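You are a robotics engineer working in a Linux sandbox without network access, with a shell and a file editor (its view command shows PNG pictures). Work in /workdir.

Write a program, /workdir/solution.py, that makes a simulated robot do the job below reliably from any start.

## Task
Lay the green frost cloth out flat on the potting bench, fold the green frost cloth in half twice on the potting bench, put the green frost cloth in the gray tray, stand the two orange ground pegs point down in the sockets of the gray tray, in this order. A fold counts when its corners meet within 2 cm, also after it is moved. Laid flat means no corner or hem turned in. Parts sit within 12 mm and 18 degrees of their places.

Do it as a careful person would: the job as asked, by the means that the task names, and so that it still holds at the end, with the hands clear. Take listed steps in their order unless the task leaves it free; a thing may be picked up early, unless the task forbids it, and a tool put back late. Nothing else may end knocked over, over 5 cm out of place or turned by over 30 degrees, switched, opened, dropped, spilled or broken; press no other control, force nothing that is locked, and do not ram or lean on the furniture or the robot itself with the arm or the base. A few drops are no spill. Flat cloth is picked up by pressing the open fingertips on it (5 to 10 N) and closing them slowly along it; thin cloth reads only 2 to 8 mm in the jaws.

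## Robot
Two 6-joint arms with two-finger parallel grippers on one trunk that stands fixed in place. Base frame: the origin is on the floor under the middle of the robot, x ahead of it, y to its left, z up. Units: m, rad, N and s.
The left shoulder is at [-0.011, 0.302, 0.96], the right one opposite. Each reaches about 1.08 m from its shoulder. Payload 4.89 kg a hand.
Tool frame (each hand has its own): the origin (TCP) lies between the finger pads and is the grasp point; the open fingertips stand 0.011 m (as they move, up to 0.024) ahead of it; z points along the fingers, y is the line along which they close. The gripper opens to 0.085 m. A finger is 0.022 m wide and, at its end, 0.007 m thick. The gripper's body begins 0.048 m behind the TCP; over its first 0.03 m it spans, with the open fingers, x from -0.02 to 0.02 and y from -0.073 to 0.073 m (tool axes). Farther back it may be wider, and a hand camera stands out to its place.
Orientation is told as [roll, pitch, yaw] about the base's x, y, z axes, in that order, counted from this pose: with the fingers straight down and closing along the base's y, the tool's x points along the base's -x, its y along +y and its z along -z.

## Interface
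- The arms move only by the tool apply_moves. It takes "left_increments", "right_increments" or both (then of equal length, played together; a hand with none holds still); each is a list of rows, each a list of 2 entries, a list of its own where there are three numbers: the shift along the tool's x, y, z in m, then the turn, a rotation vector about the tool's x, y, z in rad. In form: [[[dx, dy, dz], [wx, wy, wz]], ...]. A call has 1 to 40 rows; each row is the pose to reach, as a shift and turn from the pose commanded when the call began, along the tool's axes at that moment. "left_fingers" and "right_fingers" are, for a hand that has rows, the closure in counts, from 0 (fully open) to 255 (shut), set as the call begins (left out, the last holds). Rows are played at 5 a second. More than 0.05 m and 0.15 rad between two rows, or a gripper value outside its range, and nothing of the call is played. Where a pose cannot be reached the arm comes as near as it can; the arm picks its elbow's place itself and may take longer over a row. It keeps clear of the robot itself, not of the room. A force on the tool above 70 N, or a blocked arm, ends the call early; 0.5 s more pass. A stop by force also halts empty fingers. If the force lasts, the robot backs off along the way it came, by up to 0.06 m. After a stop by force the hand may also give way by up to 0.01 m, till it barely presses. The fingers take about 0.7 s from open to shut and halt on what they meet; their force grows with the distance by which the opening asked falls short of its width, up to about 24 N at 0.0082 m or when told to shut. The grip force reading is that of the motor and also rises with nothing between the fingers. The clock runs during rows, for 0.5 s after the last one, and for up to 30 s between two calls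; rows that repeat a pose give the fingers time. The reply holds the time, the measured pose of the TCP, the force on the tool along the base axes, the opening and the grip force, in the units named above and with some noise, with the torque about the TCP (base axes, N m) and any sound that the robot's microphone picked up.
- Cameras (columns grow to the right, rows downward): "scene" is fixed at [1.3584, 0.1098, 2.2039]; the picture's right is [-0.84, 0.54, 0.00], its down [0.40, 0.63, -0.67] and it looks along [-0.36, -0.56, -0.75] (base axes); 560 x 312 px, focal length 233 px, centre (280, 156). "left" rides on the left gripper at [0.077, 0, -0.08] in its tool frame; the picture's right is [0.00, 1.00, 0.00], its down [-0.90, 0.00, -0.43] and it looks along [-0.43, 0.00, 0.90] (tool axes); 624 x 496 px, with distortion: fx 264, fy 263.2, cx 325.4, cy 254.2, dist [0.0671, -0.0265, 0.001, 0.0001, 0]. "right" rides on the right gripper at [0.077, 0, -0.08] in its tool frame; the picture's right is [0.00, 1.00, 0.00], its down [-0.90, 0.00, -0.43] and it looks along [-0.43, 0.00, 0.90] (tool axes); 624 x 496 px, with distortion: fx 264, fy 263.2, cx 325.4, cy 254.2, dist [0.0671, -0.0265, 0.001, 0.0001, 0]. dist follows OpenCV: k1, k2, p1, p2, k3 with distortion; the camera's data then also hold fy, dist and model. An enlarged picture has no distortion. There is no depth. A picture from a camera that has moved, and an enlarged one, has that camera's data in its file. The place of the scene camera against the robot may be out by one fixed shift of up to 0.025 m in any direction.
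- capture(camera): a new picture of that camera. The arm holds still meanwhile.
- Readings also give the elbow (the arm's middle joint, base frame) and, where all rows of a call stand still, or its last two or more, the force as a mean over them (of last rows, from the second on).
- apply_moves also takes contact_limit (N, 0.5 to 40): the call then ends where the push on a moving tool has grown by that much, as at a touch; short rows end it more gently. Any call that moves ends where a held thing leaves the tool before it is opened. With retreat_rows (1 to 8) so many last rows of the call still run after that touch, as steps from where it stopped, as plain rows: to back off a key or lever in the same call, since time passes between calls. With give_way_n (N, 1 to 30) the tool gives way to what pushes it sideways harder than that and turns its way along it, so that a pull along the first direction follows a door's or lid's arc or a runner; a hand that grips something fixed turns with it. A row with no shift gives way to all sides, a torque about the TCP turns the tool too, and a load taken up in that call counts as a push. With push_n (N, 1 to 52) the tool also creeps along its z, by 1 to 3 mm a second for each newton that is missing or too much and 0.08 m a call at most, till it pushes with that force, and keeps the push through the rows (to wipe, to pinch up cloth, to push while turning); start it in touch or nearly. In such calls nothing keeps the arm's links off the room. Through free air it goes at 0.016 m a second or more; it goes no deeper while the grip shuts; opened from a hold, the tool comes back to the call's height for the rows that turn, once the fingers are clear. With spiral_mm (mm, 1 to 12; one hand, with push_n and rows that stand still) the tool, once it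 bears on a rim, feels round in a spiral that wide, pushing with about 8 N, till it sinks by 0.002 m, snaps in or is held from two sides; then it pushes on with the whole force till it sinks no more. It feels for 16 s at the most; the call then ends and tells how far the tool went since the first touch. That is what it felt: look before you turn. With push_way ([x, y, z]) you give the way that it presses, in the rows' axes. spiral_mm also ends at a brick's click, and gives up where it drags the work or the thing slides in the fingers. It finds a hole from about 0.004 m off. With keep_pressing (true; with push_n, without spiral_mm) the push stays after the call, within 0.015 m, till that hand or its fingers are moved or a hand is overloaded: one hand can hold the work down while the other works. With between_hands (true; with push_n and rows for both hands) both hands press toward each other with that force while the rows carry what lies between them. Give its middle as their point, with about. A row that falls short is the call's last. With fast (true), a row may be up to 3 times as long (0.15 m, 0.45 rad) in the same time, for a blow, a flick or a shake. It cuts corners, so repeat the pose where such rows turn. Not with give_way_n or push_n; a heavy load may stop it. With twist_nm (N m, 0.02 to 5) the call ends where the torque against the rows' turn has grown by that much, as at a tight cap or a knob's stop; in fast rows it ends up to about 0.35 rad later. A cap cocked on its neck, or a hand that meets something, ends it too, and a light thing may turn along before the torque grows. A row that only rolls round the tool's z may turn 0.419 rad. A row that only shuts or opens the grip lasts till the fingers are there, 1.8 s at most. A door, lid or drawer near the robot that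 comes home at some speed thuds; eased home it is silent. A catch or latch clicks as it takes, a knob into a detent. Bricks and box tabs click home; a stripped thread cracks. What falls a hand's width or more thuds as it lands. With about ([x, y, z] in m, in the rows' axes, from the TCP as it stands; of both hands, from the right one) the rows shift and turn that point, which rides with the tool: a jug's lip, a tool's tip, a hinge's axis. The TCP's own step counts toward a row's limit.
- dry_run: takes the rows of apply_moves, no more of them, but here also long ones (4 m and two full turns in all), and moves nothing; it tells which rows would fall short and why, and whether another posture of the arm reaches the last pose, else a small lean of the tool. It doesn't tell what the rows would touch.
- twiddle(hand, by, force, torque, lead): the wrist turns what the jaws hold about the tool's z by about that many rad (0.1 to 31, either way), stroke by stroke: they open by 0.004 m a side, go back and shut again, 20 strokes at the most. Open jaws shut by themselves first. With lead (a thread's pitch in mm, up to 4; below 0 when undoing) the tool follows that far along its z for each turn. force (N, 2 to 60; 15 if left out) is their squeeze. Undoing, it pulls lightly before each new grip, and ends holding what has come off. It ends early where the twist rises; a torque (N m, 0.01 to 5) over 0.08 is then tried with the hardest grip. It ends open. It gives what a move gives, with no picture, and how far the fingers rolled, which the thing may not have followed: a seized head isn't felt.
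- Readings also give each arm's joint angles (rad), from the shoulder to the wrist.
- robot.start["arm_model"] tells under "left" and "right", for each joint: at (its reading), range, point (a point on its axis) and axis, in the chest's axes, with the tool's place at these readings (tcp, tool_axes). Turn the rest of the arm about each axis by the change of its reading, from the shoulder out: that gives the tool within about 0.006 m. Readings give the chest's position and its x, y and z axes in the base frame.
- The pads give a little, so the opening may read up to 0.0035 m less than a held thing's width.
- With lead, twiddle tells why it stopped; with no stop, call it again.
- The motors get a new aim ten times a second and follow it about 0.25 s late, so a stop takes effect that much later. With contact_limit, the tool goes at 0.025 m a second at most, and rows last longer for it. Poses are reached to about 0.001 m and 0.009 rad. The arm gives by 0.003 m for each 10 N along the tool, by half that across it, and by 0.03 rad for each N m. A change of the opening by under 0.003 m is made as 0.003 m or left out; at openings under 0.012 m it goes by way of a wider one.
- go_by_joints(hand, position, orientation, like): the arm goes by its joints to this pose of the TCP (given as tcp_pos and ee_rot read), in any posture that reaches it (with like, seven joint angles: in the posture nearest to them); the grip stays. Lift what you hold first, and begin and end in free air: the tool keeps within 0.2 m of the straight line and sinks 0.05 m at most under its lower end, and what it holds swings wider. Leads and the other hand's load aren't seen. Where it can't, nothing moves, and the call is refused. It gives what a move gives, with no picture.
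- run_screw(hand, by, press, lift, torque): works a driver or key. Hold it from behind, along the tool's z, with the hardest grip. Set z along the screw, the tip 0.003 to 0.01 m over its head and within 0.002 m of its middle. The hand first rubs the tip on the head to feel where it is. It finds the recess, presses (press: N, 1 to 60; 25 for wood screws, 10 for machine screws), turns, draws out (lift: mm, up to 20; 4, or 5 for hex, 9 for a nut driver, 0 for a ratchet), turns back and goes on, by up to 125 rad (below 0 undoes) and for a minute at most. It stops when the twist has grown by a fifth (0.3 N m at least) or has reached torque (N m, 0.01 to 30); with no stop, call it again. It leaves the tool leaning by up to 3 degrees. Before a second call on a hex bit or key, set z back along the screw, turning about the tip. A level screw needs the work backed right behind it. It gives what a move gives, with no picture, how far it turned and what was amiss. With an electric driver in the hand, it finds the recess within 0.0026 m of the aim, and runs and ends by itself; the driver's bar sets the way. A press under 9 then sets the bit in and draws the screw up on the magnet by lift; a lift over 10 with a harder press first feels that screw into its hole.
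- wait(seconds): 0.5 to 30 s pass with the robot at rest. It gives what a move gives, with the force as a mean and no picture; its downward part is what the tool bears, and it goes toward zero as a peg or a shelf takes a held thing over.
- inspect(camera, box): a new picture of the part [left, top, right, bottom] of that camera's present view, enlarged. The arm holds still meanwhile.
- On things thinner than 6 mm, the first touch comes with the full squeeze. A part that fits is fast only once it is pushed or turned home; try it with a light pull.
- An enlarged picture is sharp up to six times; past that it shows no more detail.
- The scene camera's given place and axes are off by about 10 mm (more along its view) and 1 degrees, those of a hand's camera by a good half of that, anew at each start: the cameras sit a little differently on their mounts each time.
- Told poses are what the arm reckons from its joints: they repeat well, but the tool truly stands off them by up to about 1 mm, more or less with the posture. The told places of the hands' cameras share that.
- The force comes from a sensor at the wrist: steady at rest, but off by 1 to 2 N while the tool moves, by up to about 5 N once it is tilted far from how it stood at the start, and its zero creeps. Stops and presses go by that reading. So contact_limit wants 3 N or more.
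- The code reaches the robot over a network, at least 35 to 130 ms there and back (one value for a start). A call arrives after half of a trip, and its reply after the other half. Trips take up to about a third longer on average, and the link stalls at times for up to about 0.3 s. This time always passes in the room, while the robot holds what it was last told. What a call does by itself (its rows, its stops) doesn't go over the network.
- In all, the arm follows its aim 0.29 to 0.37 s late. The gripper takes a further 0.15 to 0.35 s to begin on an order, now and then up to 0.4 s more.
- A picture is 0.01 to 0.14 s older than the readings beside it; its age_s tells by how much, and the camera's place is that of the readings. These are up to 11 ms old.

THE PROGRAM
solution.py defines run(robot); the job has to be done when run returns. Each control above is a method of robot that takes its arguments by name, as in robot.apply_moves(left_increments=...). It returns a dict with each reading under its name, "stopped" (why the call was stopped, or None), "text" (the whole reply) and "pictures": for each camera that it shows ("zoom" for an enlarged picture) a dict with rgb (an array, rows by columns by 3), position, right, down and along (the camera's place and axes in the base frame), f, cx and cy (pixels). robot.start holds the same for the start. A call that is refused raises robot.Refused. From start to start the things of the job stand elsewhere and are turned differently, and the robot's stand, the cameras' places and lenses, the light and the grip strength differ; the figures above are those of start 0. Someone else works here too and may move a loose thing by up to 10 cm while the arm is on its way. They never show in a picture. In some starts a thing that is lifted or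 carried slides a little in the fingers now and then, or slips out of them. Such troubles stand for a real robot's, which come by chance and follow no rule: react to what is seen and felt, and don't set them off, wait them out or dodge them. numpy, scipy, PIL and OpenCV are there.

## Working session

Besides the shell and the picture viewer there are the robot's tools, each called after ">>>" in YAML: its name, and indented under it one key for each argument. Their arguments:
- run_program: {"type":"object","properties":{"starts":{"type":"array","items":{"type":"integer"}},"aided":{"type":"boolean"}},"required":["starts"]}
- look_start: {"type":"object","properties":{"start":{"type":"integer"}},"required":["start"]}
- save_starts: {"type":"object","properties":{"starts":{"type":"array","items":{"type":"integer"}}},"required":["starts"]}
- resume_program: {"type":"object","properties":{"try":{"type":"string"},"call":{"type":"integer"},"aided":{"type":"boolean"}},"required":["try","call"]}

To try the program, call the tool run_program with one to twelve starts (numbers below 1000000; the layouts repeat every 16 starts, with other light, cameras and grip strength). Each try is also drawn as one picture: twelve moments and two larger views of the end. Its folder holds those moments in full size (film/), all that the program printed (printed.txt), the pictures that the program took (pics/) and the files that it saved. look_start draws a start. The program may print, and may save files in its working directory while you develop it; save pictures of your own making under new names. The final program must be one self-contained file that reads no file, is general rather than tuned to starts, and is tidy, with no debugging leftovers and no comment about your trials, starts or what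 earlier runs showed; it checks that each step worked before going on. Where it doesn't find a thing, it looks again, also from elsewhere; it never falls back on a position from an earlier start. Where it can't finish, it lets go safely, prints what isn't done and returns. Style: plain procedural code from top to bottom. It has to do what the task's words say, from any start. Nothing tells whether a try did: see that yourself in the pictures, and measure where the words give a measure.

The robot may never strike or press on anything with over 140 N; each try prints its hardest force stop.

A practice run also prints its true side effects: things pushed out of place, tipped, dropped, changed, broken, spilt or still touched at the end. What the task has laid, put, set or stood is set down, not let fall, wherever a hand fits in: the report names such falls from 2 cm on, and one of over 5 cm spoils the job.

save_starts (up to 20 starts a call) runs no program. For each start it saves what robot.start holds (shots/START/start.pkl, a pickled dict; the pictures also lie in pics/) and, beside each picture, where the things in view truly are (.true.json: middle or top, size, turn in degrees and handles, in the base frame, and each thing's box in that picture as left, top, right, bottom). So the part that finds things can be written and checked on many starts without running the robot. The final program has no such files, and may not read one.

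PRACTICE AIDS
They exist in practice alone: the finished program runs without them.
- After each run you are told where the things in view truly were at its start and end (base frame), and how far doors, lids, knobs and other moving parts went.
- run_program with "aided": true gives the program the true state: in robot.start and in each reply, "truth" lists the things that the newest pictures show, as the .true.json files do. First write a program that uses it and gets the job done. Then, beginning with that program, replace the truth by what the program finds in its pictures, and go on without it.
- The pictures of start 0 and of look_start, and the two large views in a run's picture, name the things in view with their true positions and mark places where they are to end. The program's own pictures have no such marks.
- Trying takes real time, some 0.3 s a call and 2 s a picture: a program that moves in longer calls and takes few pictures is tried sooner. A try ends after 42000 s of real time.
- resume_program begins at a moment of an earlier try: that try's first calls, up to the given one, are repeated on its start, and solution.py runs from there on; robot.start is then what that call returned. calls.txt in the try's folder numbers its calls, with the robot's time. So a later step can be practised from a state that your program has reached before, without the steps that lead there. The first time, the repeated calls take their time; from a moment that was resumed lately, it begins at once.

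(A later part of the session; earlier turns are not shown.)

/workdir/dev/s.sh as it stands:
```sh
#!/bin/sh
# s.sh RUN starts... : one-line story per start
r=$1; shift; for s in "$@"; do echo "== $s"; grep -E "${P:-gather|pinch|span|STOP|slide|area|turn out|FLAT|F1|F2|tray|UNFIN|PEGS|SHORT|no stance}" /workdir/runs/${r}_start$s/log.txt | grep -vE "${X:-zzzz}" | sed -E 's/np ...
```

>>> run_program:
  starts: [48,49,51,53,55,56,57,58,59,61,62,63]
  aided: true

```text
start 48: the program ran to its end; ended at 1675 s after 795 calls; force stops 0; side effects: none; picture: runs/105_start48/film.png
truly, at the start (base frame, m): green frost cloth middle [0.709, -0.462, 0.825], its own corners [[0.666, -0.348, 0.801], [0.604, -0.456, 0.816], [0.807, -0.57, 0.801], [0.782, -0.418, 0.804]], 20% lying open; potting bench top [1.11, 0.11, 0.8], turned -90.0 degrees; gray tray top [0.864, -0.05, 0.817], turned -90.0 degrees; orange ground peg middle [0.637, 0.018, 0.82], turned 180.0 degrees; orange ground peg middle [0.637, -0.118, 0.82], turned 0.0 degrees; frost kit board middle [0.812, -0.05, 0.806], turned -90.0 degrees; gray tray middle [0.851, -0.05, 0.838], turned -90.0 degrees
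truly, at the end (base frame, m): green frost cloth middle [0.813, -0.471, 0.802], its own corners [[0.676, -0.715, 0.803], [1.0, -0.682, 0.804], [0.977, -0.23, 0.809], [0.607, -0.27, 0.801]], 96% lying open; gray tray top [0.868, -0.05, 0.817], turned -91.0 degrees; orange ground peg middle [0.711, 0.012, 0.865], turned 91.0 degrees; orange ground peg middle [0.709, -0.108, 0.865], turned 90.0 degrees; frost kit board middle [0.812, -0.05, 0.806], turned -90.0 degrees; gray tray middle [0.854, -0.05, 0.838], turned -91.0 degrees; small spray bottle trigger middle [0.93, -0.864, 0.98], turned to -0.0 degrees (shut 0.0, open 20.0); small spray bottle middle [0.92, -0.835, 0.912], turned 110.0 degrees; ball of twine middle [0.971, 0.19, 0.835], turned -89.0 degrees
truly, parts that move: small spray bottle trigger turns from 0 (shut) to 20 (open) degrees: -0 at the start, -0 to -0 on the way, -0 at the end

start 49: the program ran to its end; ended at 1495 s after 715 calls; force stops 0; side effects: none; picture: runs/105_start49/film.png
truly, at the start (base frame, m): green frost cloth middle [0.34, -0.665, 0.82], its own corners [[0.395, -0.575, 0.801], [0.279, -0.554, 0.814], [0.28, -0.793, 0.806], [0.451, -0.769, 0.801]], 28% lying open; potting bench top [1.04, -0.459, 0.8], turned -135.0 degrees; gray tray top [0.752, -0.399, 0.817], turned -135.0 degrees; orange ground peg middle [0.64, -0.19, 0.82], turned 135.0 degrees; orange ground peg middle [0.544, -0.286, 0.82], turned -45.0 degrees
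truly, at the end (base frame, m): green frost cloth middle [0.435, -0.666, 0.801], its own corners [[0.725, -0.635, 0.801], [0.46, -0.387, 0.814], [0.147, -0.694, 0.802], [0.409, -0.963, 0.801]], 99% lying open; potting bench top [1.04, -0.459, 0.8], turned -135.0 degrees; gray tray top [0.756, -0.399, 0.817], turned -136.0 degrees; orange ground peg middle [0.688, -0.243, 0.865], turned 45.0 degrees; orange ground peg middle [0.602, -0.326, 0.865], turned 46.0 degrees; small spray bottle trigger middle [0.224, -1.021, 0.98], turned to -0.0 degrees (shut 0.0, open 20.0); frost kit board middle [0.716, -0.362, 0.806], turned -135.0 degrees; gray tray middle [0.747, -0.389, 0.838], turned -136.0 degrees; small spray bottle middle [0.237, -0.993, 0.912], turned 65.0 degrees; potting scoop middle [0.938, -0.187, 0.821], turned -143.0 degrees; ball of twine middle [0.981, -0.308, 0.835], turned -136.0 degrees
truly, parts that move: small spray bottle trigger turns from 0 (shut) to 20 (open) degrees: -0 at the start, -0 to -0 on the way, -0 at the end

start 51: the program ran to its end; ended at 1493 s after 759 calls; force stops 0; side effects: none; picture: runs/105_start51/film.png
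truly, at the start (base frame, m): green frost cloth middle [0.739, -0.206, 0.825], its own corners [[0.725, -0.098, 0.801], [0.624, -0.178, 0.813], [0.799, -0.301, 0.801], [0.792, -0.153, 0.851]], 21% lying open; potting bench top [1.06, 0.36, 0.8], turned -90.0 degrees; gray tray top [0.814, 0.2, 0.817], turned -90.0 degrees; orange ground peg middle [0.587, 0.268, 0.82], turned 180.0 degrees; orange ground peg middle [0.587, 0.132, 0.82], turned 0.0 degrees; frost kit board middle [0.762, 0.2, 0.806], turned -90.0 degrees; gray tray middle [0.801, 0.2, 0.838], turned -90.0 degrees
truly, at the end (base frame, m): green frost cloth middle [0.669, -0.149, 0.822], its own corners [[0.647, -0.127, 0.801], [0.825, -0.119, 0.813], [0.647, -0.037, 0.801], [0.661, -0.201, 0.801]], 21% lying open; gray tray top [0.816, 0.2, 0.817], turned -90.0 degrees; orange ground peg middle [0.659, 0.26, 0.865], turned 90.0 degrees; orange ground peg middle [0.659, 0.14, 0.865], turned 90.0 degrees; frost kit board middle [0.762, 0.2, 0.806], turned -90.0 degrees; gray tray middle [0.803, 0.2, 0.838], turned -90.0 degrees; small spray bottle trigger middle [0.88, -0.614, 0.98], turned to -0.0 degrees (shut 0.0, open 20.0); small spray bottle middle [0.87, -0.585, 0.912], turned 110.0 degrees; ball of twine middle [0.922, 0.436, 0.835], turned -99.0 degrees
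truly, parts that move: small spray bottle trigger turns from 0 (shut) to 20 (open) degrees: -0 at the start, -0 to -0 on the way, -0 at the end

start 53: the program ran to its end; ended at 1365 s after 699 calls; force stops 0; side effects: none; picture: runs/105_start53/film.png
truly, at the start (base frame, m): green frost cloth middle [0.781, -0.205, 0.826], its own corners [[0.776, -0.092, 0.801], [0.669, -0.17, 0.813], [0.824, -0.338, 0.801], [0.79, -0.154, 0.869]], 18% lying open; gray tray top [0.914, 0.2, 0.817], turned -90.0 degrees; orange ground peg middle [0.687, 0.268, 0.82], turned 180.0 degrees; orange ground peg middle [0.687, 0.132, 0.82], turned 0.0 degrees; frost kit board middle [0.862, 0.2, 0.806], turned -90.0 degrees; gray tray middle [0.901, 0.2, 0.838], turned -90.0 degrees
truly, at the end (base frame, m): green frost cloth middle [0.919, 0.214, 0.822], its own corners [[0.803, 0.289, 0.82], [0.8, 0.291, 0.818], [0.806, 0.288, 0.824], [0.803, 0.29, 0.821]], 25% lying open; gray tray top [0.919, 0.202, 0.817], turned -90.0 degrees; orange ground peg middle [0.762, 0.263, 0.865], turned 90.0 degrees; orange ground peg middle [0.759, 0.143, 0.865], turned 90.0 degrees; frost kit board middle [0.862, 0.2, 0.806], turned -90.0 degrees; gray tray middle [0.905, 0.202, 0.838], turned -90.0 degrees; small spray bottle trigger middle [0.98, -0.614, 0.98], turned to -0.0 degrees (shut 0.0, open 20.0); small spray bottle middle [0.97, -0.585, 0.912], turned 110.0 degrees
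truly, parts that move: small spray bottle trigger turns from 0 (shut) to 20 (open) degrees: -0 at the start, -0 to -0 on the way, -0 at the end

start 55: the program ran to its end; ended at 1178 s after 619 calls; force stops 1, the hardest at 84 N; side effects: none; picture: runs/105_start55/film.png
truly, at the start (base frame, m): green frost cloth middle [0.577, -0.203, 0.823], its own corners [[0.554, -0.091, 0.801], [0.471, -0.19, 0.806], [0.66, -0.313, 0.801], [0.695, -0.164, 0.801]], 23% lying open; potting bench top [0.96, 0.36, 0.8], turned -90.0 degrees; gray tray top [0.714, 0.2, 0.817], turned -90.0 degrees; orange ground peg middle [0.487, 0.268, 0.82], turned 180.0 degrees; orange ground peg middle [0.487, 0.132, 0.82], turned 0.0 degrees; gray tray middle [0.701, 0.2, 0.838], turned -90.0 degrees; frost kit board middle [0.662, 0.2, 0.806], turned -90.0 degrees; ball of twine middle [0.827, 0.441, 0.835], turned -104.0 degrees; potting scoop middle [0.705, 0.498, 0.821], turned -79.0 degrees; mycorrhizae pouch middle [0.959, 0.278, 0.854], turned -121.0 degrees; pouch top middle [1.019, 0.243, 0.927]
truly, at the end (base frame, m): green frost cloth middle [0.718, 0.214, 0.82], its own corners [[0.604, 0.292, 0.821], [0.603, 0.295, 0.818], [0.607, 0.288, 0.827], [0.606, 0.293, 0.827]], 26% lying open; gray tray top [0.718, 0.201, 0.817], turned -90.0 degrees; orange ground peg middle [0.561, 0.262, 0.865], turned 113.0 degrees; orange ground peg middle [0.561, 0.142, 0.865], turned 90.0 degrees; frost kit board middle [0.662, 0.2, 0.806], turned -90.0 degrees; gray tray middle [0.705, 0.201, 0.838], turned -90.0 degrees; small spray bottle trigger middle [0.78, -0.614, 0.98], turned to -0.0 degrees (shut 0.0, open 20.0); small spray bottle middle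 [0.77, -0.585, 0.912], turned 110.0 degrees; potting scoop middle [0.705, 0.498, 0.821], turned -79.0 degrees
truly, parts that move: small spray bottle trigger turns from 0 (shut) to 20 (open) degrees: -0 at the start, -0 to -0 on the way, -0 at the end

start 56: the program ran to its end; ended at 1533 s after 767 calls; force stops 0; side effects: none; picture: runs/105_start56/film.png
truly, at the start (base frame, m): green frost cloth middle [0.63, -0.073, 0.824], its own corners [[0.604, 0.037, 0.801], [0.529, -0.065, 0.811], [0.716, -0.177, 0.801], [0.753, -0.036, 0.801]], 22% lying open; potting bench top [0.96, 0.46, 0.8], turned -90.0 degrees; gray tray top [0.714, 0.3, 0.817], turned -90.0 degrees; orange ground peg middle [0.487, 0.368, 0.82], turned 180.0 degrees; orange ground peg middle [0.487, 0.232, 0.82], turned 0.0 degrees; gray tray middle [0.701, 0.3, 0.838], turned -90.0 degrees; frost kit board middle [0.662, 0.3, 0.806], turned -90.0 degrees; ball of twine middle [0.821, 0.528, 0.835], turned -81.0 degrees; potting scoop middle [0.702, 0.635, 0.821], turned -89.0 degrees; small spray bottle trigger middle [0.78, -0.514, 0.98], turned to -0.0 degrees (shut 0.0, open 20.0); small spray bottle middle [0.77, -0.485, 0.912], turned 110.0 degrees; mycorrhizae pouch middle [0.959, 0.378, 0.854], turned -121.0 degrees
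truly, at the end (base frame, m): green frost cloth middle [0.715, 0.312, 0.821], its own corners [[0.598, 0.394, 0.824], [0.607, 0.389, 0.825], [0.601, 0.391, 0.818], [0.602, 0.39, 0.822]], 26% lying open; gray tray top [0.716, 0.301, 0.817], turned -90.0 degrees; orange ground peg middle [0.559, 0.361, 0.865], turned 136.0 degrees; orange ground peg middle [0.557, 0.241, 0.865], turned 111.0 degrees; frost kit board middle [0.662, 0.3, 0.806], turned -90.0 degrees; gray tray middle [0.703, 0.301, 0.838], turned -90.0 degrees; small spray bottle trigger middle [0.78, -0.514, 0.98], turned to -0.0 degrees (shut 0.0, open 20.0); small spray bottle middle [0.77, -0.485, 0.912], turned 110.0 degrees; ball of twine middle [0.821, 0.528, 0.835], turned -81.0 degrees
truly, parts that move: small spray bottle trigger turns from 0 (shut) to 20 (open) degrees: -0 at the start, -0 to -0 on the way, -0 at the end

start 57: the program ran to its end; ended at 1844 s after 944 calls; force stops 0; side effects: none; picture: runs/105_start57/film.png
truly, at the start (base frame, m): green frost cloth middle [0.403, -0.529, 0.823], its own corners [[0.45, -0.435, 0.801], [0.331, -0.432, 0.813], [0.396, -0.646, 0.805], [0.426, -0.566, 0.842]], 21% lying open; potting bench top [1.11, -0.389, 0.8], turned -135.0 degrees; gray tray top [0.823, -0.328, 0.817], turned -135.0 degrees; orange ground peg middle [0.711, -0.119, 0.82], turned 135.0 degrees; orange ground peg middle [0.615, -0.216, 0.82], turned -45.0 degrees; frost kit board middle [0.786, -0.291, 0.806], turned -135.0 degrees
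truly, at the end (base frame, m): green frost cloth middle [0.518, -0.479, 0.826], its own corners [[0.616, -0.581, 0.827], [0.468, -0.399, 0.823], [0.576, -0.415, 0.811], [0.446, -0.508, 0.803]], 14% lying open; potting bench top [1.11, -0.389, 0.8], turned -135.0 degrees; gray tray top [0.826, -0.328, 0.817], turned -136.0 degrees; orange ground peg middle [0.673, -0.257, 0.865], turned 45.0 degrees; orange ground peg middle [0.759, -0.173, 0.865], turned 44.0 degrees; small spray bottle trigger middle [0.295, -0.95, 0.98], turned to -0.0 degrees (shut 0.0, open 20.0); frost kit board middle [0.786, -0.291, 0.806], turned -135.0 degrees; gray tray middle [0.817, -0.319, 0.838], turned -136.0 degrees; small spray bottle middle [0.308, -0.923, 0.912], turned 65.0 degrees; potting scoop middle [1.019, -0.108, 0.821], turned -138.0 degrees; ball of twine middle [1.058, -0.23, 0.835], turned -112.0 degrees
truly, parts that move: small spray bottle trigger turns from 0 (shut) to 20 (open) degrees: -0 at the start, -0 to -0 on the way, -0 at the end

start 58: the program ran to its end; ended at 1604 s after 806 calls; force stops 0; side effects: none; picture: runs/105_start58/film.png
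truly, at the start (base frame, m): green frost cloth middle [0.573, -0.053, 0.821], its own corners [[0.549, 0.065, 0.801], [0.452, -0.025, 0.818], [0.618, -0.193, 0.809], [0.622, -0.045, 0.819]], 26% lying open; potting bench top [0.96, 0.51, 0.8], turned -90.0 degrees; gray tray top [0.714, 0.35, 0.817], turned -90.0 degrees; orange ground peg middle [0.487, 0.418, 0.82], turned 180.0 degrees; orange ground peg middle [0.487, 0.282, 0.82], turned 0.0 degrees; frost kit board middle [0.662, 0.35, 0.806], turned -90.0 degrees; gray tray middle [0.701, 0.35, 0.838], turned -90.0 degrees; small spray bottle trigger middle [0.78, -0.464, 0.98], turned to -0.0 degrees (shut 0.0, open 20.0); small spray bottle middle [0.77, -0.435, 0.912], turned 110.0 degrees
truly, at the end (base frame, m): green frost cloth middle [0.57, 0.015, 0.822], its own corners [[0.559, 0.076, 0.802], [0.602, 0.045, 0.801], [0.746, 0.032, 0.801], [0.742, 0.013, 0.81]], 19% lying open; gray tray top [0.728, 0.352, 0.817], turned -92.0 degrees; orange ground peg middle [0.569, 0.299, 0.865], turned 119.0 degrees; orange ground peg middle [0.573, 0.418, 0.865], turned 95.0 degrees; frost kit board middle [0.662, 0.35, 0.806], turned -90.0 degrees; gray tray middle [0.715, 0.353, 0.838], turned -92.0 degrees; small spray bottle trigger middle [0.78, -0.464, 0.98], turned to -0.0 degrees (shut 0.0, open 20.0); small spray bottle middle [0.77, -0.435, 0.912], turned 110.0 degrees
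truly, parts that move: small spray bottle trigger turns from 0 (shut) to 20 (open) degrees: -0 at the start, -0 to -0 on the way, -0 at the end

start 59: the program ran to its end; ended at 1232 s after 660 calls; force stops 0; side effects: none; picture: runs/105_start59/film.png
truly, at the start (base frame, m): green frost cloth middle [0.374, -0.087, 0.828], its own corners [[0.309, 0.017, 0.801], [0.263, -0.108, 0.814], [0.476, -0.193, 0.801], [0.367, -0.023, 0.859]], 17% lying open; potting bench top [0.76, 0.46, 0.8], turned -90.0 degrees; gray tray top [0.514, 0.3, 0.817], turned -90.0 degrees; orange ground peg middle [0.287, 0.368, 0.82], turned 180.0 degrees; orange ground peg middle [0.287, 0.232, 0.82], turned 0.0 degrees; pouch top middle [0.819, 0.342, 0.927]; ball of twine middle [0.612, 0.514, 0.835], turned -90.0 degrees; mycorrhizae pouch middle [0.759, 0.378, 0.854], turned -121.0 degrees; measuring jug middle [0.775, 0.64, 0.872], turned 0.0 degrees; gray tray middle [0.501, 0.3, 0.838], turned -90.0 degrees; potting scoop middle [0.5, 0.569, 0.821], turned -80.0 degrees; measuring spoon middle [0.81, 0.506, 0.804], turned -25.0 degrees; plant label middle [0.628, 0.635, 0.801], turned -90.0 degrees; small spray bottle middle [0.57, -0.485, 0.912], turned 110.0 degrees; frost kit board middle [0.462, 0.3, 0.806], turned -90.0 degrees; worm castings sack middle [0.943, 0.229, 0.905], turned -125.0 degrees
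truly, at the end (base frame, m): green frost cloth middle [0.512, 0.319, 0.822], its own corners [[0.389, 0.391, 0.824], [0.4, 0.384, 0.836], [0.401, 0.392, 0.818], [0.408, 0.398, 0.827]], 26% lying open; gray tray top [0.512, 0.301, 0.817], turned -90.0 degrees; orange ground peg middle [0.353, 0.243, 0.865], turned 147.0 degrees; orange ground peg middle [0.354, 0.363, 0.865], turned 176.0 degrees; small spray bottle trigger middle [0.58, -0.514, 0.98], turned to -0.0 degrees (shut 0.0, open 20.0); frost kit board middle [0.462, 0.3, 0.806], turned -90.0 degrees; gray tray middle [0.499, 0.301, 0.838], turned -90.0 degrees; small spray bottle middle [0.57, -0.485, 0.912], turned 110.0 degrees; potting scoop middle [0.5, 0.569, 0.821], turned -80.0 degrees; ball of twine middle [0.612, 0.514, 0.835], turned -90.0 degrees
truly, parts that move: small spray bottle trigger turns from 0 (shut) to 20 (open) degrees: -0 at the start, -0 to -0 on the way, -0 at the end

start 61: the program ran to its end; ended at 1448 s after 734 calls; force stops 0; side effects: none; picture: runs/105_start61/film.png
truly, at the start (base frame, m): green frost cloth middle [0.647, -0.227, 0.827], its own corners [[0.635, -0.116, 0.801], [0.545, -0.22, 0.812], [0.717, -0.352, 0.801], [0.654, -0.163, 0.879]], 17% lying open; potting bench top [1.06, 0.31, 0.8], turned -90.0 degrees; gray tray top [0.814, 0.15, 0.817], turned -90.0 degrees; orange ground peg middle [0.587, 0.218, 0.82], turned 180.0 degrees; orange ground peg middle [0.587, 0.082, 0.82], turned 0.0 degrees; frost kit board middle [0.762, 0.15, 0.806], turned -90.0 degrees; gray tray middle [0.801, 0.15, 0.838], turned -90.0 degrees; small spray bottle middle [0.87, -0.635, 0.912], turned 110.0 degrees
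truly, at the end (base frame, m): green frost cloth middle [0.814, 0.167, 0.822], its own corners [[0.697, 0.239, 0.82], [0.695, 0.242, 0.818], [0.694, 0.238, 0.822], [0.692, 0.237, 0.82]], 26% lying open; gray tray top [0.812, 0.151, 0.817], turned -90.0 degrees; orange ground peg middle [0.587, 0.218, 0.82], turned -180.0 degrees; orange ground peg middle [0.653, 0.211, 0.865], turned 90.0 degrees; frost kit board middle [0.762, 0.15, 0.806], turned -90.0 degrees; gray tray middle [0.799, 0.151, 0.838], turned -90.0 degrees; potting scoop middle [0.81, 0.482, 0.821], turned -102.0 degrees; small spray bottle trigger middle [0.88, -0.664, 0.98], turned to -0.0 degrees (shut 0.0, open 20.0); ball of twine middle [0.934, 0.387, 0.835], turned -89.0 degrees; small spray bottle middle [0.87, -0.635, 0.912], turned 110.0 degrees; plant label middle [0.928, 0.485, 0.801], turned -90.0 degrees
truly, parts that move: small spray bottle trigger turns from 0 (shut) to 20 (open) degrees: -0 at the start, -0 to -0 on the way, -0 at the end

start 62: the program ran to its end; ended at 1170 s after 582 calls; force stops 0; side effects: none; picture: runs/105_start62/film.png
truly, at the start (base frame, m): green frost cloth middle [0.789, -0.185, 0.828], its own corners [[0.78, -0.066, 0.801], [0.687, -0.142, 0.816], [0.849, -0.288, 0.807], [0.803, -0.12, 0.839]], 16% lying open; potting bench top [1.11, 0.41, 0.8], turned -90.0 degrees; gray tray top [0.864, 0.25, 0.817], turned -90.0 degrees; orange ground peg middle [0.637, 0.318, 0.82], turned 180.0 degrees; orange ground peg middle [0.637, 0.182, 0.82], turned 0.0 degrees; frost kit board middle [0.812, 0.25, 0.806], turned -90.0 degrees
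truly, at the end (base frame, m): green frost cloth middle [0.859, 0.262, 0.821], its own corners [[0.751, 0.344, 0.82], [0.747, 0.344, 0.818], [0.748, 0.338, 0.823], [0.742, 0.342, 0.819]], 26% lying open; potting bench top [1.11, 0.41, 0.8], turned -90.0 degrees; gray tray top [0.862, 0.252, 0.817], turned -91.0 degrees; orange ground peg middle [0.705, 0.314, 0.865], turned 90.0 degrees; orange ground peg middle [0.702, 0.194, 0.865], turned 91.0 degrees; frost kit board middle [0.812, 0.25, 0.806], turned -90.0 degrees; gray tray middle [0.849, 0.252, 0.838], turned -91.0 degrees; small spray bottle trigger middle [0.93, -0.564, 0.98], turned to -0.0 degrees (shut 0.0, open 20.0); small spray bottle middle [0.92, -0.535, 0.912], turned 110.0 degrees; potting scoop middle [0.847, 0.549, 0.821], turned -94.0 degrees
truly, parts that move: small spray bottle trigger turns from 0 (shut) to 20 (open) degrees: -0 at the start, -0 to -0 on the way, -0 at the end

start 63: the program ran to its end; ended at 1547 s after 794 calls; force stops 4, the hardest at 86 N; side effects: none; picture: runs/105_start63/film.png
truly, at the start (base frame, m): green frost cloth middle [0.499, -0.212, 0.826], its own corners [[0.478, -0.095, 0.801], [0.395, -0.194, 0.815], [0.569, -0.316, 0.801], [0.605, -0.175, 0.801]], 21% lying open; potting bench top [0.91, 0.41, 0.8], turned -90.0 degrees; gray tray top [0.664, 0.25, 0.817], turned -90.0 degrees; orange ground peg middle [0.437, 0.318, 0.82], turned 180.0 degrees; orange ground peg middle [0.437, 0.182, 0.82], turned 0.0 degrees; gray tray middle [0.651, 0.25, 0.838], turned -90.0 degrees; frost kit board middle [0.612, 0.25, 0.806], turned -90.0 degrees; mycorrhizae pouch middle [0.909, 0.328, 0.854], turned -121.0 degrees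; pouch top middle [0.969, 0.292, 0.927]; ball of twine middle [0.785, 0.48, 0.835], turned -90.0 degrees; small spray bottle trigger middle [0.73, -0.564, 0.98], turned to -0.0 degrees (shut 0.0, open 20.0)
truly, at the end (base frame, m): green frost cloth middle [0.527, -0.063, 0.821], its own corners [[0.501, -0.065, 0.801], [0.66, -0.121, 0.821], [0.484, -0.147, 0.804], [0.529, -0.021, 0.801]], 19% lying open; gray tray top [0.665, 0.251, 0.817], turned -90.0 degrees; orange ground peg middle [0.506, 0.313, 0.865], turned 142.0 degrees; orange ground peg middle [0.506, 0.192, 0.865], turned 114.0 degrees; frost kit board middle [0.612, 0.25, 0.806], turned -90.0 degrees; gray tray middle [0.651, 0.251, 0.838], turned -90.0 degrees; small spray bottle trigger middle [0.73, -0.564, 0.98], turned to -0.0 degrees (shut 0.0, open 20.0); small spray bottle middle [0.72, -0.535, 0.912], turned 110.0 degrees; potting scoop middle [0.652, 0.538, 0.821], turned -105.0 degrees
truly, parts that move: small spray bottle trigger turns from 0 (shut) to 20 (open) degrees: -0 at the start, -0 to -0 on the way, -0 at the end
```

```bash
cd /workdir; P='FLAT|FOLD|F2|TRAY|RESULT|VERDICT|UNFIN|PEGS|scooped|no overhang|frame' W=70 dev/s.sh 105 48 49 51 53 55 56 57 58 59 61 62 63 | cut -c1-1500
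```

```text
== 48
;46 frame [ 0.8637 -0.0482 0.8002] 0.33;335 FLAT sides [374. 454. 368. 448.] gaps [0,4,3,2] dent;5 A.995;447 FOLD sides [166. 445. 188. 464.] gaps [9,3,2,2] dent;9 A.480;476 scooped .15 k0(-14,1,-9) k1(-2,0,-7);505 scooped .15 k0(-12,-0,-10) k1(2,-0,-7);509 RESULT False;1027 FLAT sides [375. 454. 376. 452.] gaps [9,4,3,4] dent;7 A.997;1131 RESULT False;1177 FLAT sides [377. 453. 374. 453.] gaps [10,1,4,4] dent;8 A.998;1271 RESULT False;1306 FLAT sides [377. 439. 376. 454.] gaps [9,1,3,4] dent;15 A.983;1401 RESULT False;1401 UNFINISHED the cloth does not lie flat;1675 PEGS
== 49
;48 frame [ 0.7532 -0.3963 0.8004] -44.59;345 FLAT sides [371. 449. 375. 447.] gaps [6,4,3,4] dent;4 A.991;409 RESULT False;412 FLAT sides [370. 452. 379. 450.] gaps [6,2,3,6] dent;4 A.996;476 RESULT False;479 FLAT sides [371. 452. 378. 449.] gaps [6,2,3,5] dent;4 A.997;544 RESULT False;547 FLAT sides [370. 453. 379. 450.] gaps [7,0,4,5] dent;4 A.996;611 RESULT False;614 FLAT sides [370. 453. 380. 450.] gaps [6,1,3,6] dent;4 A.998;678 RESULT False;681 FLAT sides [370. 454. 381. 449.] gaps [6,2,5,6] dent;4 A.997;745 RESULT False;748 FLAT sides [371. 453. 379. 451.] gaps [7,1,4,5] dent;4 A.997;813 RESULT False;816 FLAT sides [370. 453. 378. 450.] gaps [6,1,3,5] dent;4 A.996;881 RESULT False;884 FLAT sides [368. 454. 380. 450.] gaps [7,1,3,6] dent;4 A.995;948 RESULT False;952 FLAT sides [369. 455. 379. 451.] gaps [7,0,4,5] dent;5 A.996;1016 RESULT False;1019 FLAT sides [369. 454. 378. 451.] gaps [7,0,4,5] dent;5 A.995;1083 RESULT False;1086 FLAT sides [368. 455. 379. 450.] gaps [7,0,3,5] dent;5 A.996;1151 RESULT False;1154 FLAT sides [371. 456. 379. 450.] gaps [7,1,3,5] dent;4 A.998;1221 RESULT False;1224 FLAT sides [371. 456. 379. 450.] gaps [6,2,4,4] dent;4 A.997;1289 RESULT False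;1292 FLAT sides [371. 456. 379. 450.] gaps [6,1,3,6] dent;4 A.997;1357 RESULT False;1357 UNFINISHED the cloth does not lie flat;1495 PEGS
== 51
;44 frame [0.8125 0.1988 0.7999] 0.0;277 FLAT sides [376. 446. 371. 454.] gaps [2,7,0,6] dent;7 A.987;360 FOLD sides [184. 451. 189. 459.] gaps [7,5,2,4] dent;9 A.492;388 scooped .23 k0(0,-1,-22) k1(0,1,-17);433 FOLD sides [223. 189. 217. 189.] gaps [2,3,3,8] dent;12 A.248;433 F2 K [[-312,-290,-3],[-316,-299,7],[-290,-294,1],[-289,-293,2]] m;466 scooped .36 k0(11,0,-33) k1(12,-1,-35) k2(-15,0,-10) k3(-16,0,-12;495 scooped .44 k0(-16,2,-12) k1(15,-1,-37) k2(-12,0,-13) k3(-15,-0,-;512 RESULT True;514 TRAY sides [237. 186. 250. 178.] gaps [6,0,1,30] dent;27 A.249;514 VERDICT False;515 TRAY sides [237. 187. 250. 178.] gaps [6,0,1,30] dent;28 A.249;1352 UNFINISHED the cloth does not lie flat;1493 PEGS
== 53
;45 frame [0.9132 0.1996 0.7999] 0.0;214 FLAT sides [375. 447. 369. 453.] gaps [11,5,7,1] dent;7 A.990;280 FOLD sides [185. 455. 186. 461.] gaps [11,1,4,0] dent;8 A.497;307 scooped .23 k0(-1,1,-19) k1(4,-1,-17);352 FOLD sides [226. 191. 233. 192.] gaps [2,3,3,7] dent;6 A.256;352 F2 K [[-306,-270,6],[-304,-267,6],[-305,-269,-10],[-293,-278,-17];384 scooped .41 k0(-3,-1,-24) k1(-5,0,-24) k2(1,1,-23) k3(1,2,-15);402 RESULT True;404 TRAY sides [225. 188. 230. 191.] gaps [8,2,3,1] dent;5 A.252;404 VERDICT True;405 TRAY sides [226. 188. 231. 191.] gaps [8,2,3,1] dent;6 A.252;474 TRAY sides [214. 190. 215. 190.] gaps [2,3,4,3] dent;8 A.243;1032 FLAT sides [372. 450. 377. 453.] gaps [6,3,5,4] dent;7 A.995;1097 FOLD sides [190. 454. 186. 461.] gaps [9,3,3,6] dent;8 A.494;1125 scooped .23 k2(1,1,-18) k3(1,-0,-17);1169 FOLD sides [230. 189. 230. 186.] gaps [7,3,2,7] dent;6 A.253;1169 F2 K [[-300,-265,-12],[-300,-265,-14],[-306,-267,-1],[-301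,-265,;1200 scooped .43 k0(-1,0,-22) k1(-2,1,-21) k2(0,-1,-24) k3(-1,-0,-26);1218 RESULT True;1220 TRAY sides [226. 189. 215. 184.] gaps [2,1,1,9] dent;7 A.245;1220 VERDICT True;1365 PEGS
== 55
;46 frame [0.7141 0.2017 0.7997] 0.33;830 FLAT sides [375. 455. 379. 453.] gaps [8,5,10,4] dent;7 A.997;924 FOLD sides [180. 454. 189. 457.] gaps [4,2,6,2] dent;12 A.498;953 scooped .23 k2(2,0,-18) k3(6,-1,-18);998 FOLD sides [231. 190. 223. 190.] gaps [6,4,2,4] dent;4 A.256;998 F2 K [[-305,-262,-9],[-298,-264,-17],[-309,-265,2],[-309,-260,3]];1031 scooped .43 k0(-3,1,-22) k1(-3,1,-18) k2(1,-1,-24) k3(-4,-1,-27);1048 RESULT True;1051 TRAY sides [222. 188. 228. 185.] gaps [3,2,2,2] dent;2 A.250;1051 VERDICT True;1178 PEGS
== 56
;44 frame [0.7137 0.3 0.7999] 0.0;699 FLAT sides [369. 433. 368. 452.] gaps [10,0,5,2] dent;13 A.981;793 FOLD sides [189. 453. 191. 460.] gaps [8,3,3,2] dent;7 A.499;826 scooped .24 k0(1,1,-19) k1(4,-0,-18);870 FOLD sides [227. 191. 227. 193.] gaps [3,4,3,8] dent;5 A.257;870 F2 K [[-308,-262,5],[-301,-259,-7],[-306,-263,-13],[-302,-268,-11;901 scooped .39 k0(-1,-1,-25) k1(-3,-0,-25) k2(2,1,-23) k3(-0,1,-16);918 RESULT True;920 TRAY sides [226. 190. 227. 188.] gaps [6,3,2,1] dent;4 A.253;920 VERDICT True;921 TRAY sides [226. 189. 227. 188.] gaps [6,2,2,1] dent;4 A.253;1186 FLAT sides [374. 445. 374. 455.] gaps [3,4,5,8] dent;7 A.991;1278 FOLD sides [184. 451. 192. 460.] gaps [6,4,4,5] dent;10 A.495;1306 scooped .24 k0(1,-1,-18) k1(1,-0,-14);1350 FOLD sides [227. 190. 207. 186.] gaps [7,1,2,1] dent;10 A.245;1350 F2 K [[-311,-290,-5],[-305,-294,0],[-300,-293,-10],[-303,-291,-3;1381 scooped .39 k0(2,-1,-26) k1(1,-1,-21) k2(-3,1,-13) k3(-5,0,-18);1398 RESULT True;1400 TRAY sides [227. 189. 227. 189.] gaps [3,2,3,2] dent;3 A.252;1400 VERDICT True;1533 PEGS
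== 57
;48 frame [ 0.8229 -0.3287 0.8001] -45.0;554 FLAT sides [375. 450. 375. 452.] gaps [6,1,1,7] dent;5 A.997;697 FOLD sides [184. 441. 193. 458.] gaps [7,3,2,9] dent;16 A.473;724 scooped .23 k0(-0,-0,-19) k1(-2,0,-14);781 FOLD sides [229. 188. 230. 190.] gaps [5,3,4,4] dent;5 A.255;781 F2 K [[-312,-268,-1],[-305,-275,13],[-300,-271,-2],[-296,-267,0]];815 scooped .44 k0(2,0,-27) k1(2,-2,-19) k2(-6,1,-13) k3(-11,0,-15);832 RESULT True;834 TRAY sides [232. 188. 222. 191.] gaps [7,3,2,3] dent;6 A.253;834 VERDICT True;835 TRAY sides [232. 188. 222. 190.] gaps [7,3,2,2] dent;6 A.252;1440 UNFINISHED the cloth does not lie flat;1843 PEGS
== 58
;45 frame [0.713 0.3494 0.7997] 0.15;507 FLAT sides [377. 450. 380. 454.] gaps [7,2,7,3] dent;10 A.996;607 FOLD sides [185. 455. 185. 462.] gaps [11,4,4,4] dent;7 A.499;634 scooped .24 k2(1,0,-19) k3(6,-1,-20);672 RESULT False;1193 FLAT sides [377. 449. 378. 458.] gaps [2,5,10,3] dent;9 A.995;1288 FOLD sides [187. 452. 187. 460.] gaps [1,1,3,1] dent;6 A.502;1316 scooped .24 k2(-0,1,-18) k3(1,-0,-23);1352 RESULT False;1352 UNFINISHED the cloth does not lie flat;1604 PEGS
== 59
;48 frame [0.5121 0.3005 0.8001] 0.16;792 FLAT sides [373. 457. 370. 457.] gaps [4,9,7,3] dent;6 A.996;904 FOLD sides [165. 451. 188. 459.] gaps [0,2,2,1] dent;23 A.485;933 scooped .23 k0(7,0,-14) k1(-8,1,8);989 FOLD sides [207. 187. 218. 187.] gaps [4,1,2,13] dent;10 A.234;989 F2 K [[-307,-241,-12],[-306,-260,4],[-293,-253,-14],[-297,-241,-2;1025 scooped .39 k0(14,1,-24) k1(14,-1,-16) k2(1,1,-6) k3(-5,1,-20);1042 RESULT True;1044 TRAY sides [228. 188. 226. 195.] gaps [13,2,3,3] dent;11 A.252;1044 VERDICT False;1232 PEGS
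== 61
;43 frame [0.8122 0.149 0.8 ] 0.16;244 FLAT sides [372. 450. 376. 455.] gaps [8,6,11,3] dent;8 A.991;323 FOLD sides [180. 454. 186. 459.] gaps [5,3,5,4] dent;9 A.490;352 scooped .23 k0(3,-0,-16) k1(4,-0,-18);398 FOLD sides [225. 189. 230. 186.] gaps [6,3,6,3] dent;6 A.256;398 F2 K [[-301,-277,3],[-304,-273,-5],[-298,-270,-2],[-290,-281,-16];430 scooped .41 k0(-3,-1,-19) k1(-3,0,-25) k2(-10,1,-19) k3(-1,1,-15);448 RESULT True;450 TRAY sides [229. 189. 228. 193.] gaps [10,5,3,5] dent;7 A.252;450 VERDICT True;451 TRAY sides [229. 189. 228. 193.] gaps [10,5,2,4] dent;7 A.252;1048 FLAT sides [378. 459. 370. 451.] gaps [8,7,10,8] dent;10 A.977;1128 FOLD sides [184. 450. 186. 461.] gaps [4,2,2,6] dent;8 A.494;1156 scooped .23 k2(0,1,-21) k3(2,0,-19);1226 FOLD sides [225. 192. 220. 191.] gaps [6,1,6,6] dent;5 A.252;1226 F2 K [[-300,-291,-7],[-290,-293,-14],[-308,-289,-1],[-303,-293,-;1258 scooped .41 k0(-3,1,-16) k1(-5,1,-17) k2(-1,-1,-27) k3(-0,-0,-23;1275 RESULT True;1277 TRAY sides [232. 193. 225. 187.] gaps [5,3,4,0] dent;3 A.254;1277 VERDICT False;1448 UNFINISHED the pegs do not both stand in the sockets
== 62
;45 frame [0.8629 0.2495 0.8002] 0.0;240 FLAT sides [370. 451. 377. 453.] gaps [3,4,10,5] dent;7 A.988;306 FOLD sides [179. 452. 183. 455.] gaps [3,2,3,1] dent;12 A.492;337 scooped .23 k0(-0,2,-16) k1(3,0,-20);383 FOLD sides [225. 190. 233. 190.] gaps [9,2,4,8] dent;6 A.254;383 F2 K [[-303,-278,-2],[-301,-273,-10],[-299,-276,-9],[-289,-282,-1;416 scooped .41 k0(-0,-1,-23) k1(-2,0,-26) k2(-2,1,-18) k3(-2,1,-14);434 RESULT True;436 TRAY sides [227. 189. 227. 187.] gaps [3,3,2,0] dent;3 A.253;436 VERDICT True;438 TRAY sides [227. 189. 227. 187.] gaps [3,3,2,1] dent;4 A.253;828 FLAT sides [368. 447. 374. 457.] gaps [5,6,8,3] dent;7 A.983;896 FOLD sides [186. 453. 184.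 460.] gaps [6,2,3,3] dent;8 A.492;925 scooped .23 k2(1,1,-17) k3(3,-1,-22);971 FOLD sides [230. 192. 210. 187.] gaps [7,3,3,3] dent;5 A.244;971 F2 K [[-297,-276,-3],[-294,-284,-14],[-307,-281,-2],[-307,-276,-9;1004 scooped .41 k0(-8,1,-18) k1(-3,2,-15) k2(2,-1,-25) k3(1,-0,-29);1021 RESULT True;1024 TRAY sides [234. 188. 224. 188.] gaps [6,3,2,2] dent;4 A.254;1024 VERDICT True;1170 PEGS
== 63
;44 frame [0.662 0.2508 0.7999] 0.51;339 FLAT sides [371. 456. 379. 456.] gaps [8,3,7,5] dent;6 area 1.000;441 FOLD sides [178. 454. 188. 460.] gaps [6,2,5,2] dent;10 A.499;470 scooped .27 k0(0,0,-18) k1(3,-0,-18);513 FOLD sides [220. 189. 236. 189.] gaps [4,0,3,6] dent;6 A.257;513 F2 K [[-308,-267,3],[-301,-262,-7],[-302,-265,-9],[-303,-269,-10];543 scooped .43 k0(-0,-2,-25) k1(-5,-1,-26) k2(-2,0,-22) k3(-3,1,-19);560 RESULT True;562 TRAY sides [224. 187. 226. 186.] gaps [2,1,2,2] dent;3 A.249;562 VERDICT True;564 TRAY sides [224. 187. 226. 186.] gaps [2,1,2,2] dent;3 A.250;1432 UNFINISHED the cloth does not lie flat;1547 PEGS
```

```bash
cd /workdir; sed -n '/^ *345 FLAT/,/^ *476 RESULT/p' runs/105_start49/log.txt | cut -c1-200 | head -32; echo; sed -n '/^ *335 FLAT/,/^ *509 RESULT/p;/^ *1027 FLAT/,/^ *1131 RESULT/p;/^ *1177 FLAT/,/^ *1271 RESULT/p' runs/105_start48/log.txt | cut -c1-170
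```

```text
  345 FLAT box [[-228,-185],[143,-190],[143,-639],[-232,-632]] sides [371. 449. 375. 447.] gaps [6, 4, 3, 4] dent 4 area 0.991
  354    turn out [ 0.14  -0.193] right 0.0029
  364    turn out [ 0.141 -0.637] right 0.0015
  375    turn out [-0.229 -0.628] right 0.0026
  377 over open 1.0 [[143,-190,1],[-219,-196,14],[-227,-633,2],[148,-642,1]]
  383 over open 1.0 [[143,-190,1],[-219,-196,14],[-227,-633,2],[148,-642,1]]
  389 over open 1.0 [[143,-190,1],[-219,-196,14],[-227,-633,2],[148,-642,1]]
  394 over open 1.0 [[143,-190,1],[-219,-196,14],[-227,-633,2],[148,-642,1]]
  400 over open 1.0 [[143,-190,1],[-219,-196,14],[-227,-633,2],[148,-642,1]]
  406 over open 1.0 [[143,-190,1],[-219,-196,14],[-227,-633,2],[148,-642,1]]
  409 RESULT False
  412 over open 1.0 [[143,-190,1],[-219,-196,14],[-227,-633,2],[148,-642,1]]
  412 area 1.00 gaps [6, 2, 3, 6] dent 4 T 1.0
  412 FLAT box [[-227,-186],[143,-190],[150,-642],[-229,-636]] sides [370. 452. 379. 450.] gaps [6, 2, 3, 6] dent 4 area 0.996
  421    turn out [ 0.141 -0.191] right 0.0027
  431    turn out [ 0.148 -0.64 ] right 0.0028
  441    turn out [-0.225 -0.632] right 0.0025
  444 over open 1.0 [[143,-190,1],[-219,-196,14],[-227,-633,2],[148,-642,1]]
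  450 over open 1.0 [[143,-190,1],[-219,-196,14],[-227,-633,2],[148,-642,1]]
  456 over open 1.0 [[143,-190,1],[-219,-196,14],[-227,-633,2],[148,-642,1]]
  461 over open 1.0 [[143,-190,1],[-219,-196,14],[-227,-633,2],[148,-642,1]]
  467 over open 1.0 [[143,-190,1],[-219,-196,14],[-227,-633,2],[148,-642,1]]
  473 over open 1.0 [[143,-190,1],[-219,-196,14],[-227,-633,2],[148,-642,1]]
  476 RESULT False

  335 FLAT box [[-228,-187],[146,-194],[124,-647],[-244,-635]] sides [374. 454. 368. 448.] gaps [0, 4, 3, 2] dent 5 area 0.995
  347    turn out [ 0.142 -0.195] right 0.0007
  360    turn out [-0.242 -0.633] right 0.0021
  362 over open 1.0 [[-225,-180,1],[150,-191,11],[133,-643,1],[-240,-629,1]]
  378    slide [-0.202 -0.314] [-0.062  0.   ] [-3.1 -0.7  0. ] [1.8, -1.2, 4.7] p3 p7
  385 over open 0.97 [[-289,-179,1],[86,-178,11],[109,-608,1],[-254,-631,1]]
  399    pinch right 0.0 0.0028 k3 166 p4 p7
  411   STOP stopped in row 3 (left hand): the held thing left the tool; the commanded pose is now the measured one
  411    pinch left 0.0 0.0 k1 167 p3 p7
  423    pinch left 0.0 0.0028 k1 153 p3 p7
  429 hang open 0.13 [[-310,-208,47],[-285,-224,34],[-313,-670,33],[-314,-659,31]]
  447 over open 0.5 [[-288,-202,5],[-297,-211,-5],[-289,-667,1],[-289,-656,3]]
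  447 FOLD box [[-298,-201],[-132,-206],[-101,-650],[-288,-664]] sides [166. 445. 188. 464.] gaps [9, 3, 2, 2] dent 9 area 0.480
  452    scoop left [-0.296 -0.216] beyond 0.006 0.9 0.0 1.0
  452    before K [[-288,-202,5],[-297,-211,-5],[-289,-667,1],[-289,-656,3]] d [ 16. 456.  11. 454.]
  476    scooped 0.0015 k0(-14,1,-9) k1(-2,0,-7)
  482    scoop left [-0.296 -0.215] beyond 0.012 0.9 0.0 1.0
  482    before K [[-293,-201,0],[-302,-209,-5],[-290,-666,1],[-290,-655,3]] d [ 13. 457.  11. 454.]
  505    scooped 0.0015 k0(-12,-0,-10) k1(2,-0,-7)
  509 RESULT False
 1027 FLAT box [[-242,-197],[133,-187],[149,-640],[-227,-648]] sides [375. 454. 376. 452.] gaps [9, 4, 3, 4] dent 7 area 0.997
 1038    turn out [ 0.13  -0.189] right 0.001
 1051    turn out [-0.225 -0.644] right 0.002
 1053 over open 0.99 [[-228,-648,2],[146,-640,5],[130,-189,13],[-240,-205,1]]
 1068    slide [-0.213 -0.332] [-0.032  0.   ] [-3.1 -0.8  0. ] [2.5, -1.6, 4.4] p4 p7
 1075 over open 0.99 [[-234,-653,2],[135,-623,5],[97,-182,14],[-270,-205,1]]
 1089    pinch right 0.0 0.0028 k1 167 p4 p8
 1105   STOP stopped in row 3 (left hand): the held thing left the tool; the commanded pose is now the measured one
 1105    pinch left 0.0 0.0 k2 183 p4 p7
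 1116    pinch left 0.0 0.0008 k2 183 p4 p7
 1128   STOP stopped in row 3 (left hand): the held thing left the tool; the commanded pose is now the measured one
 1128    pinch left 0.0 0.0 k2 183 p4 p6
 1131 RESULT False
 1177 FLAT box [[-236,-199],[141,-189],[156,-642],[-218,-652]] sides [377. 453. 374. 453.] gaps [10, 1, 4, 4] dent 8 area 0.998
 1188    turn out [ 0.14  -0.189] right 0.0019
 1201    turn out [-0.216 -0.649] right 0.0021
 1203 over open 1.0 [[-219,-652,3],[152,-643,5],[137,-193,11],[-235,-209,1]]
 1218    slide [-0.206 -0.334] [-0.032  0.   ] [-3.2 -0.7  0. ] [2.4, -0.7, 4.0] p3 p7
 1225 over open 0.99 [[-228,-654,3],[140,-625,6],[103,-184,13],[-263,-206,1]]
 1239    pinch right 0.0 0.0028 k1 167 p4 p7
 1251   STOP stopped in row 3 (left hand): the held thing left the tool; the commanded pose is now the measured one
 1251    pinch left 0.0 0.0 k2 183 p3 p6
 1259   STOP stopped in row 3 (left hand): the held thing left the tool; the commanded pose is now the measured one
 1259    pinch left 0.0 0.0 k2 183 p3 p7
 1268   STOP stopped in row 3 (left hand): the held thing left the tool; the commanded pose is now the measured one
 1268    pinch left 0.0 0.0 k2 184 p4 p8
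 1271 RESULT False
```

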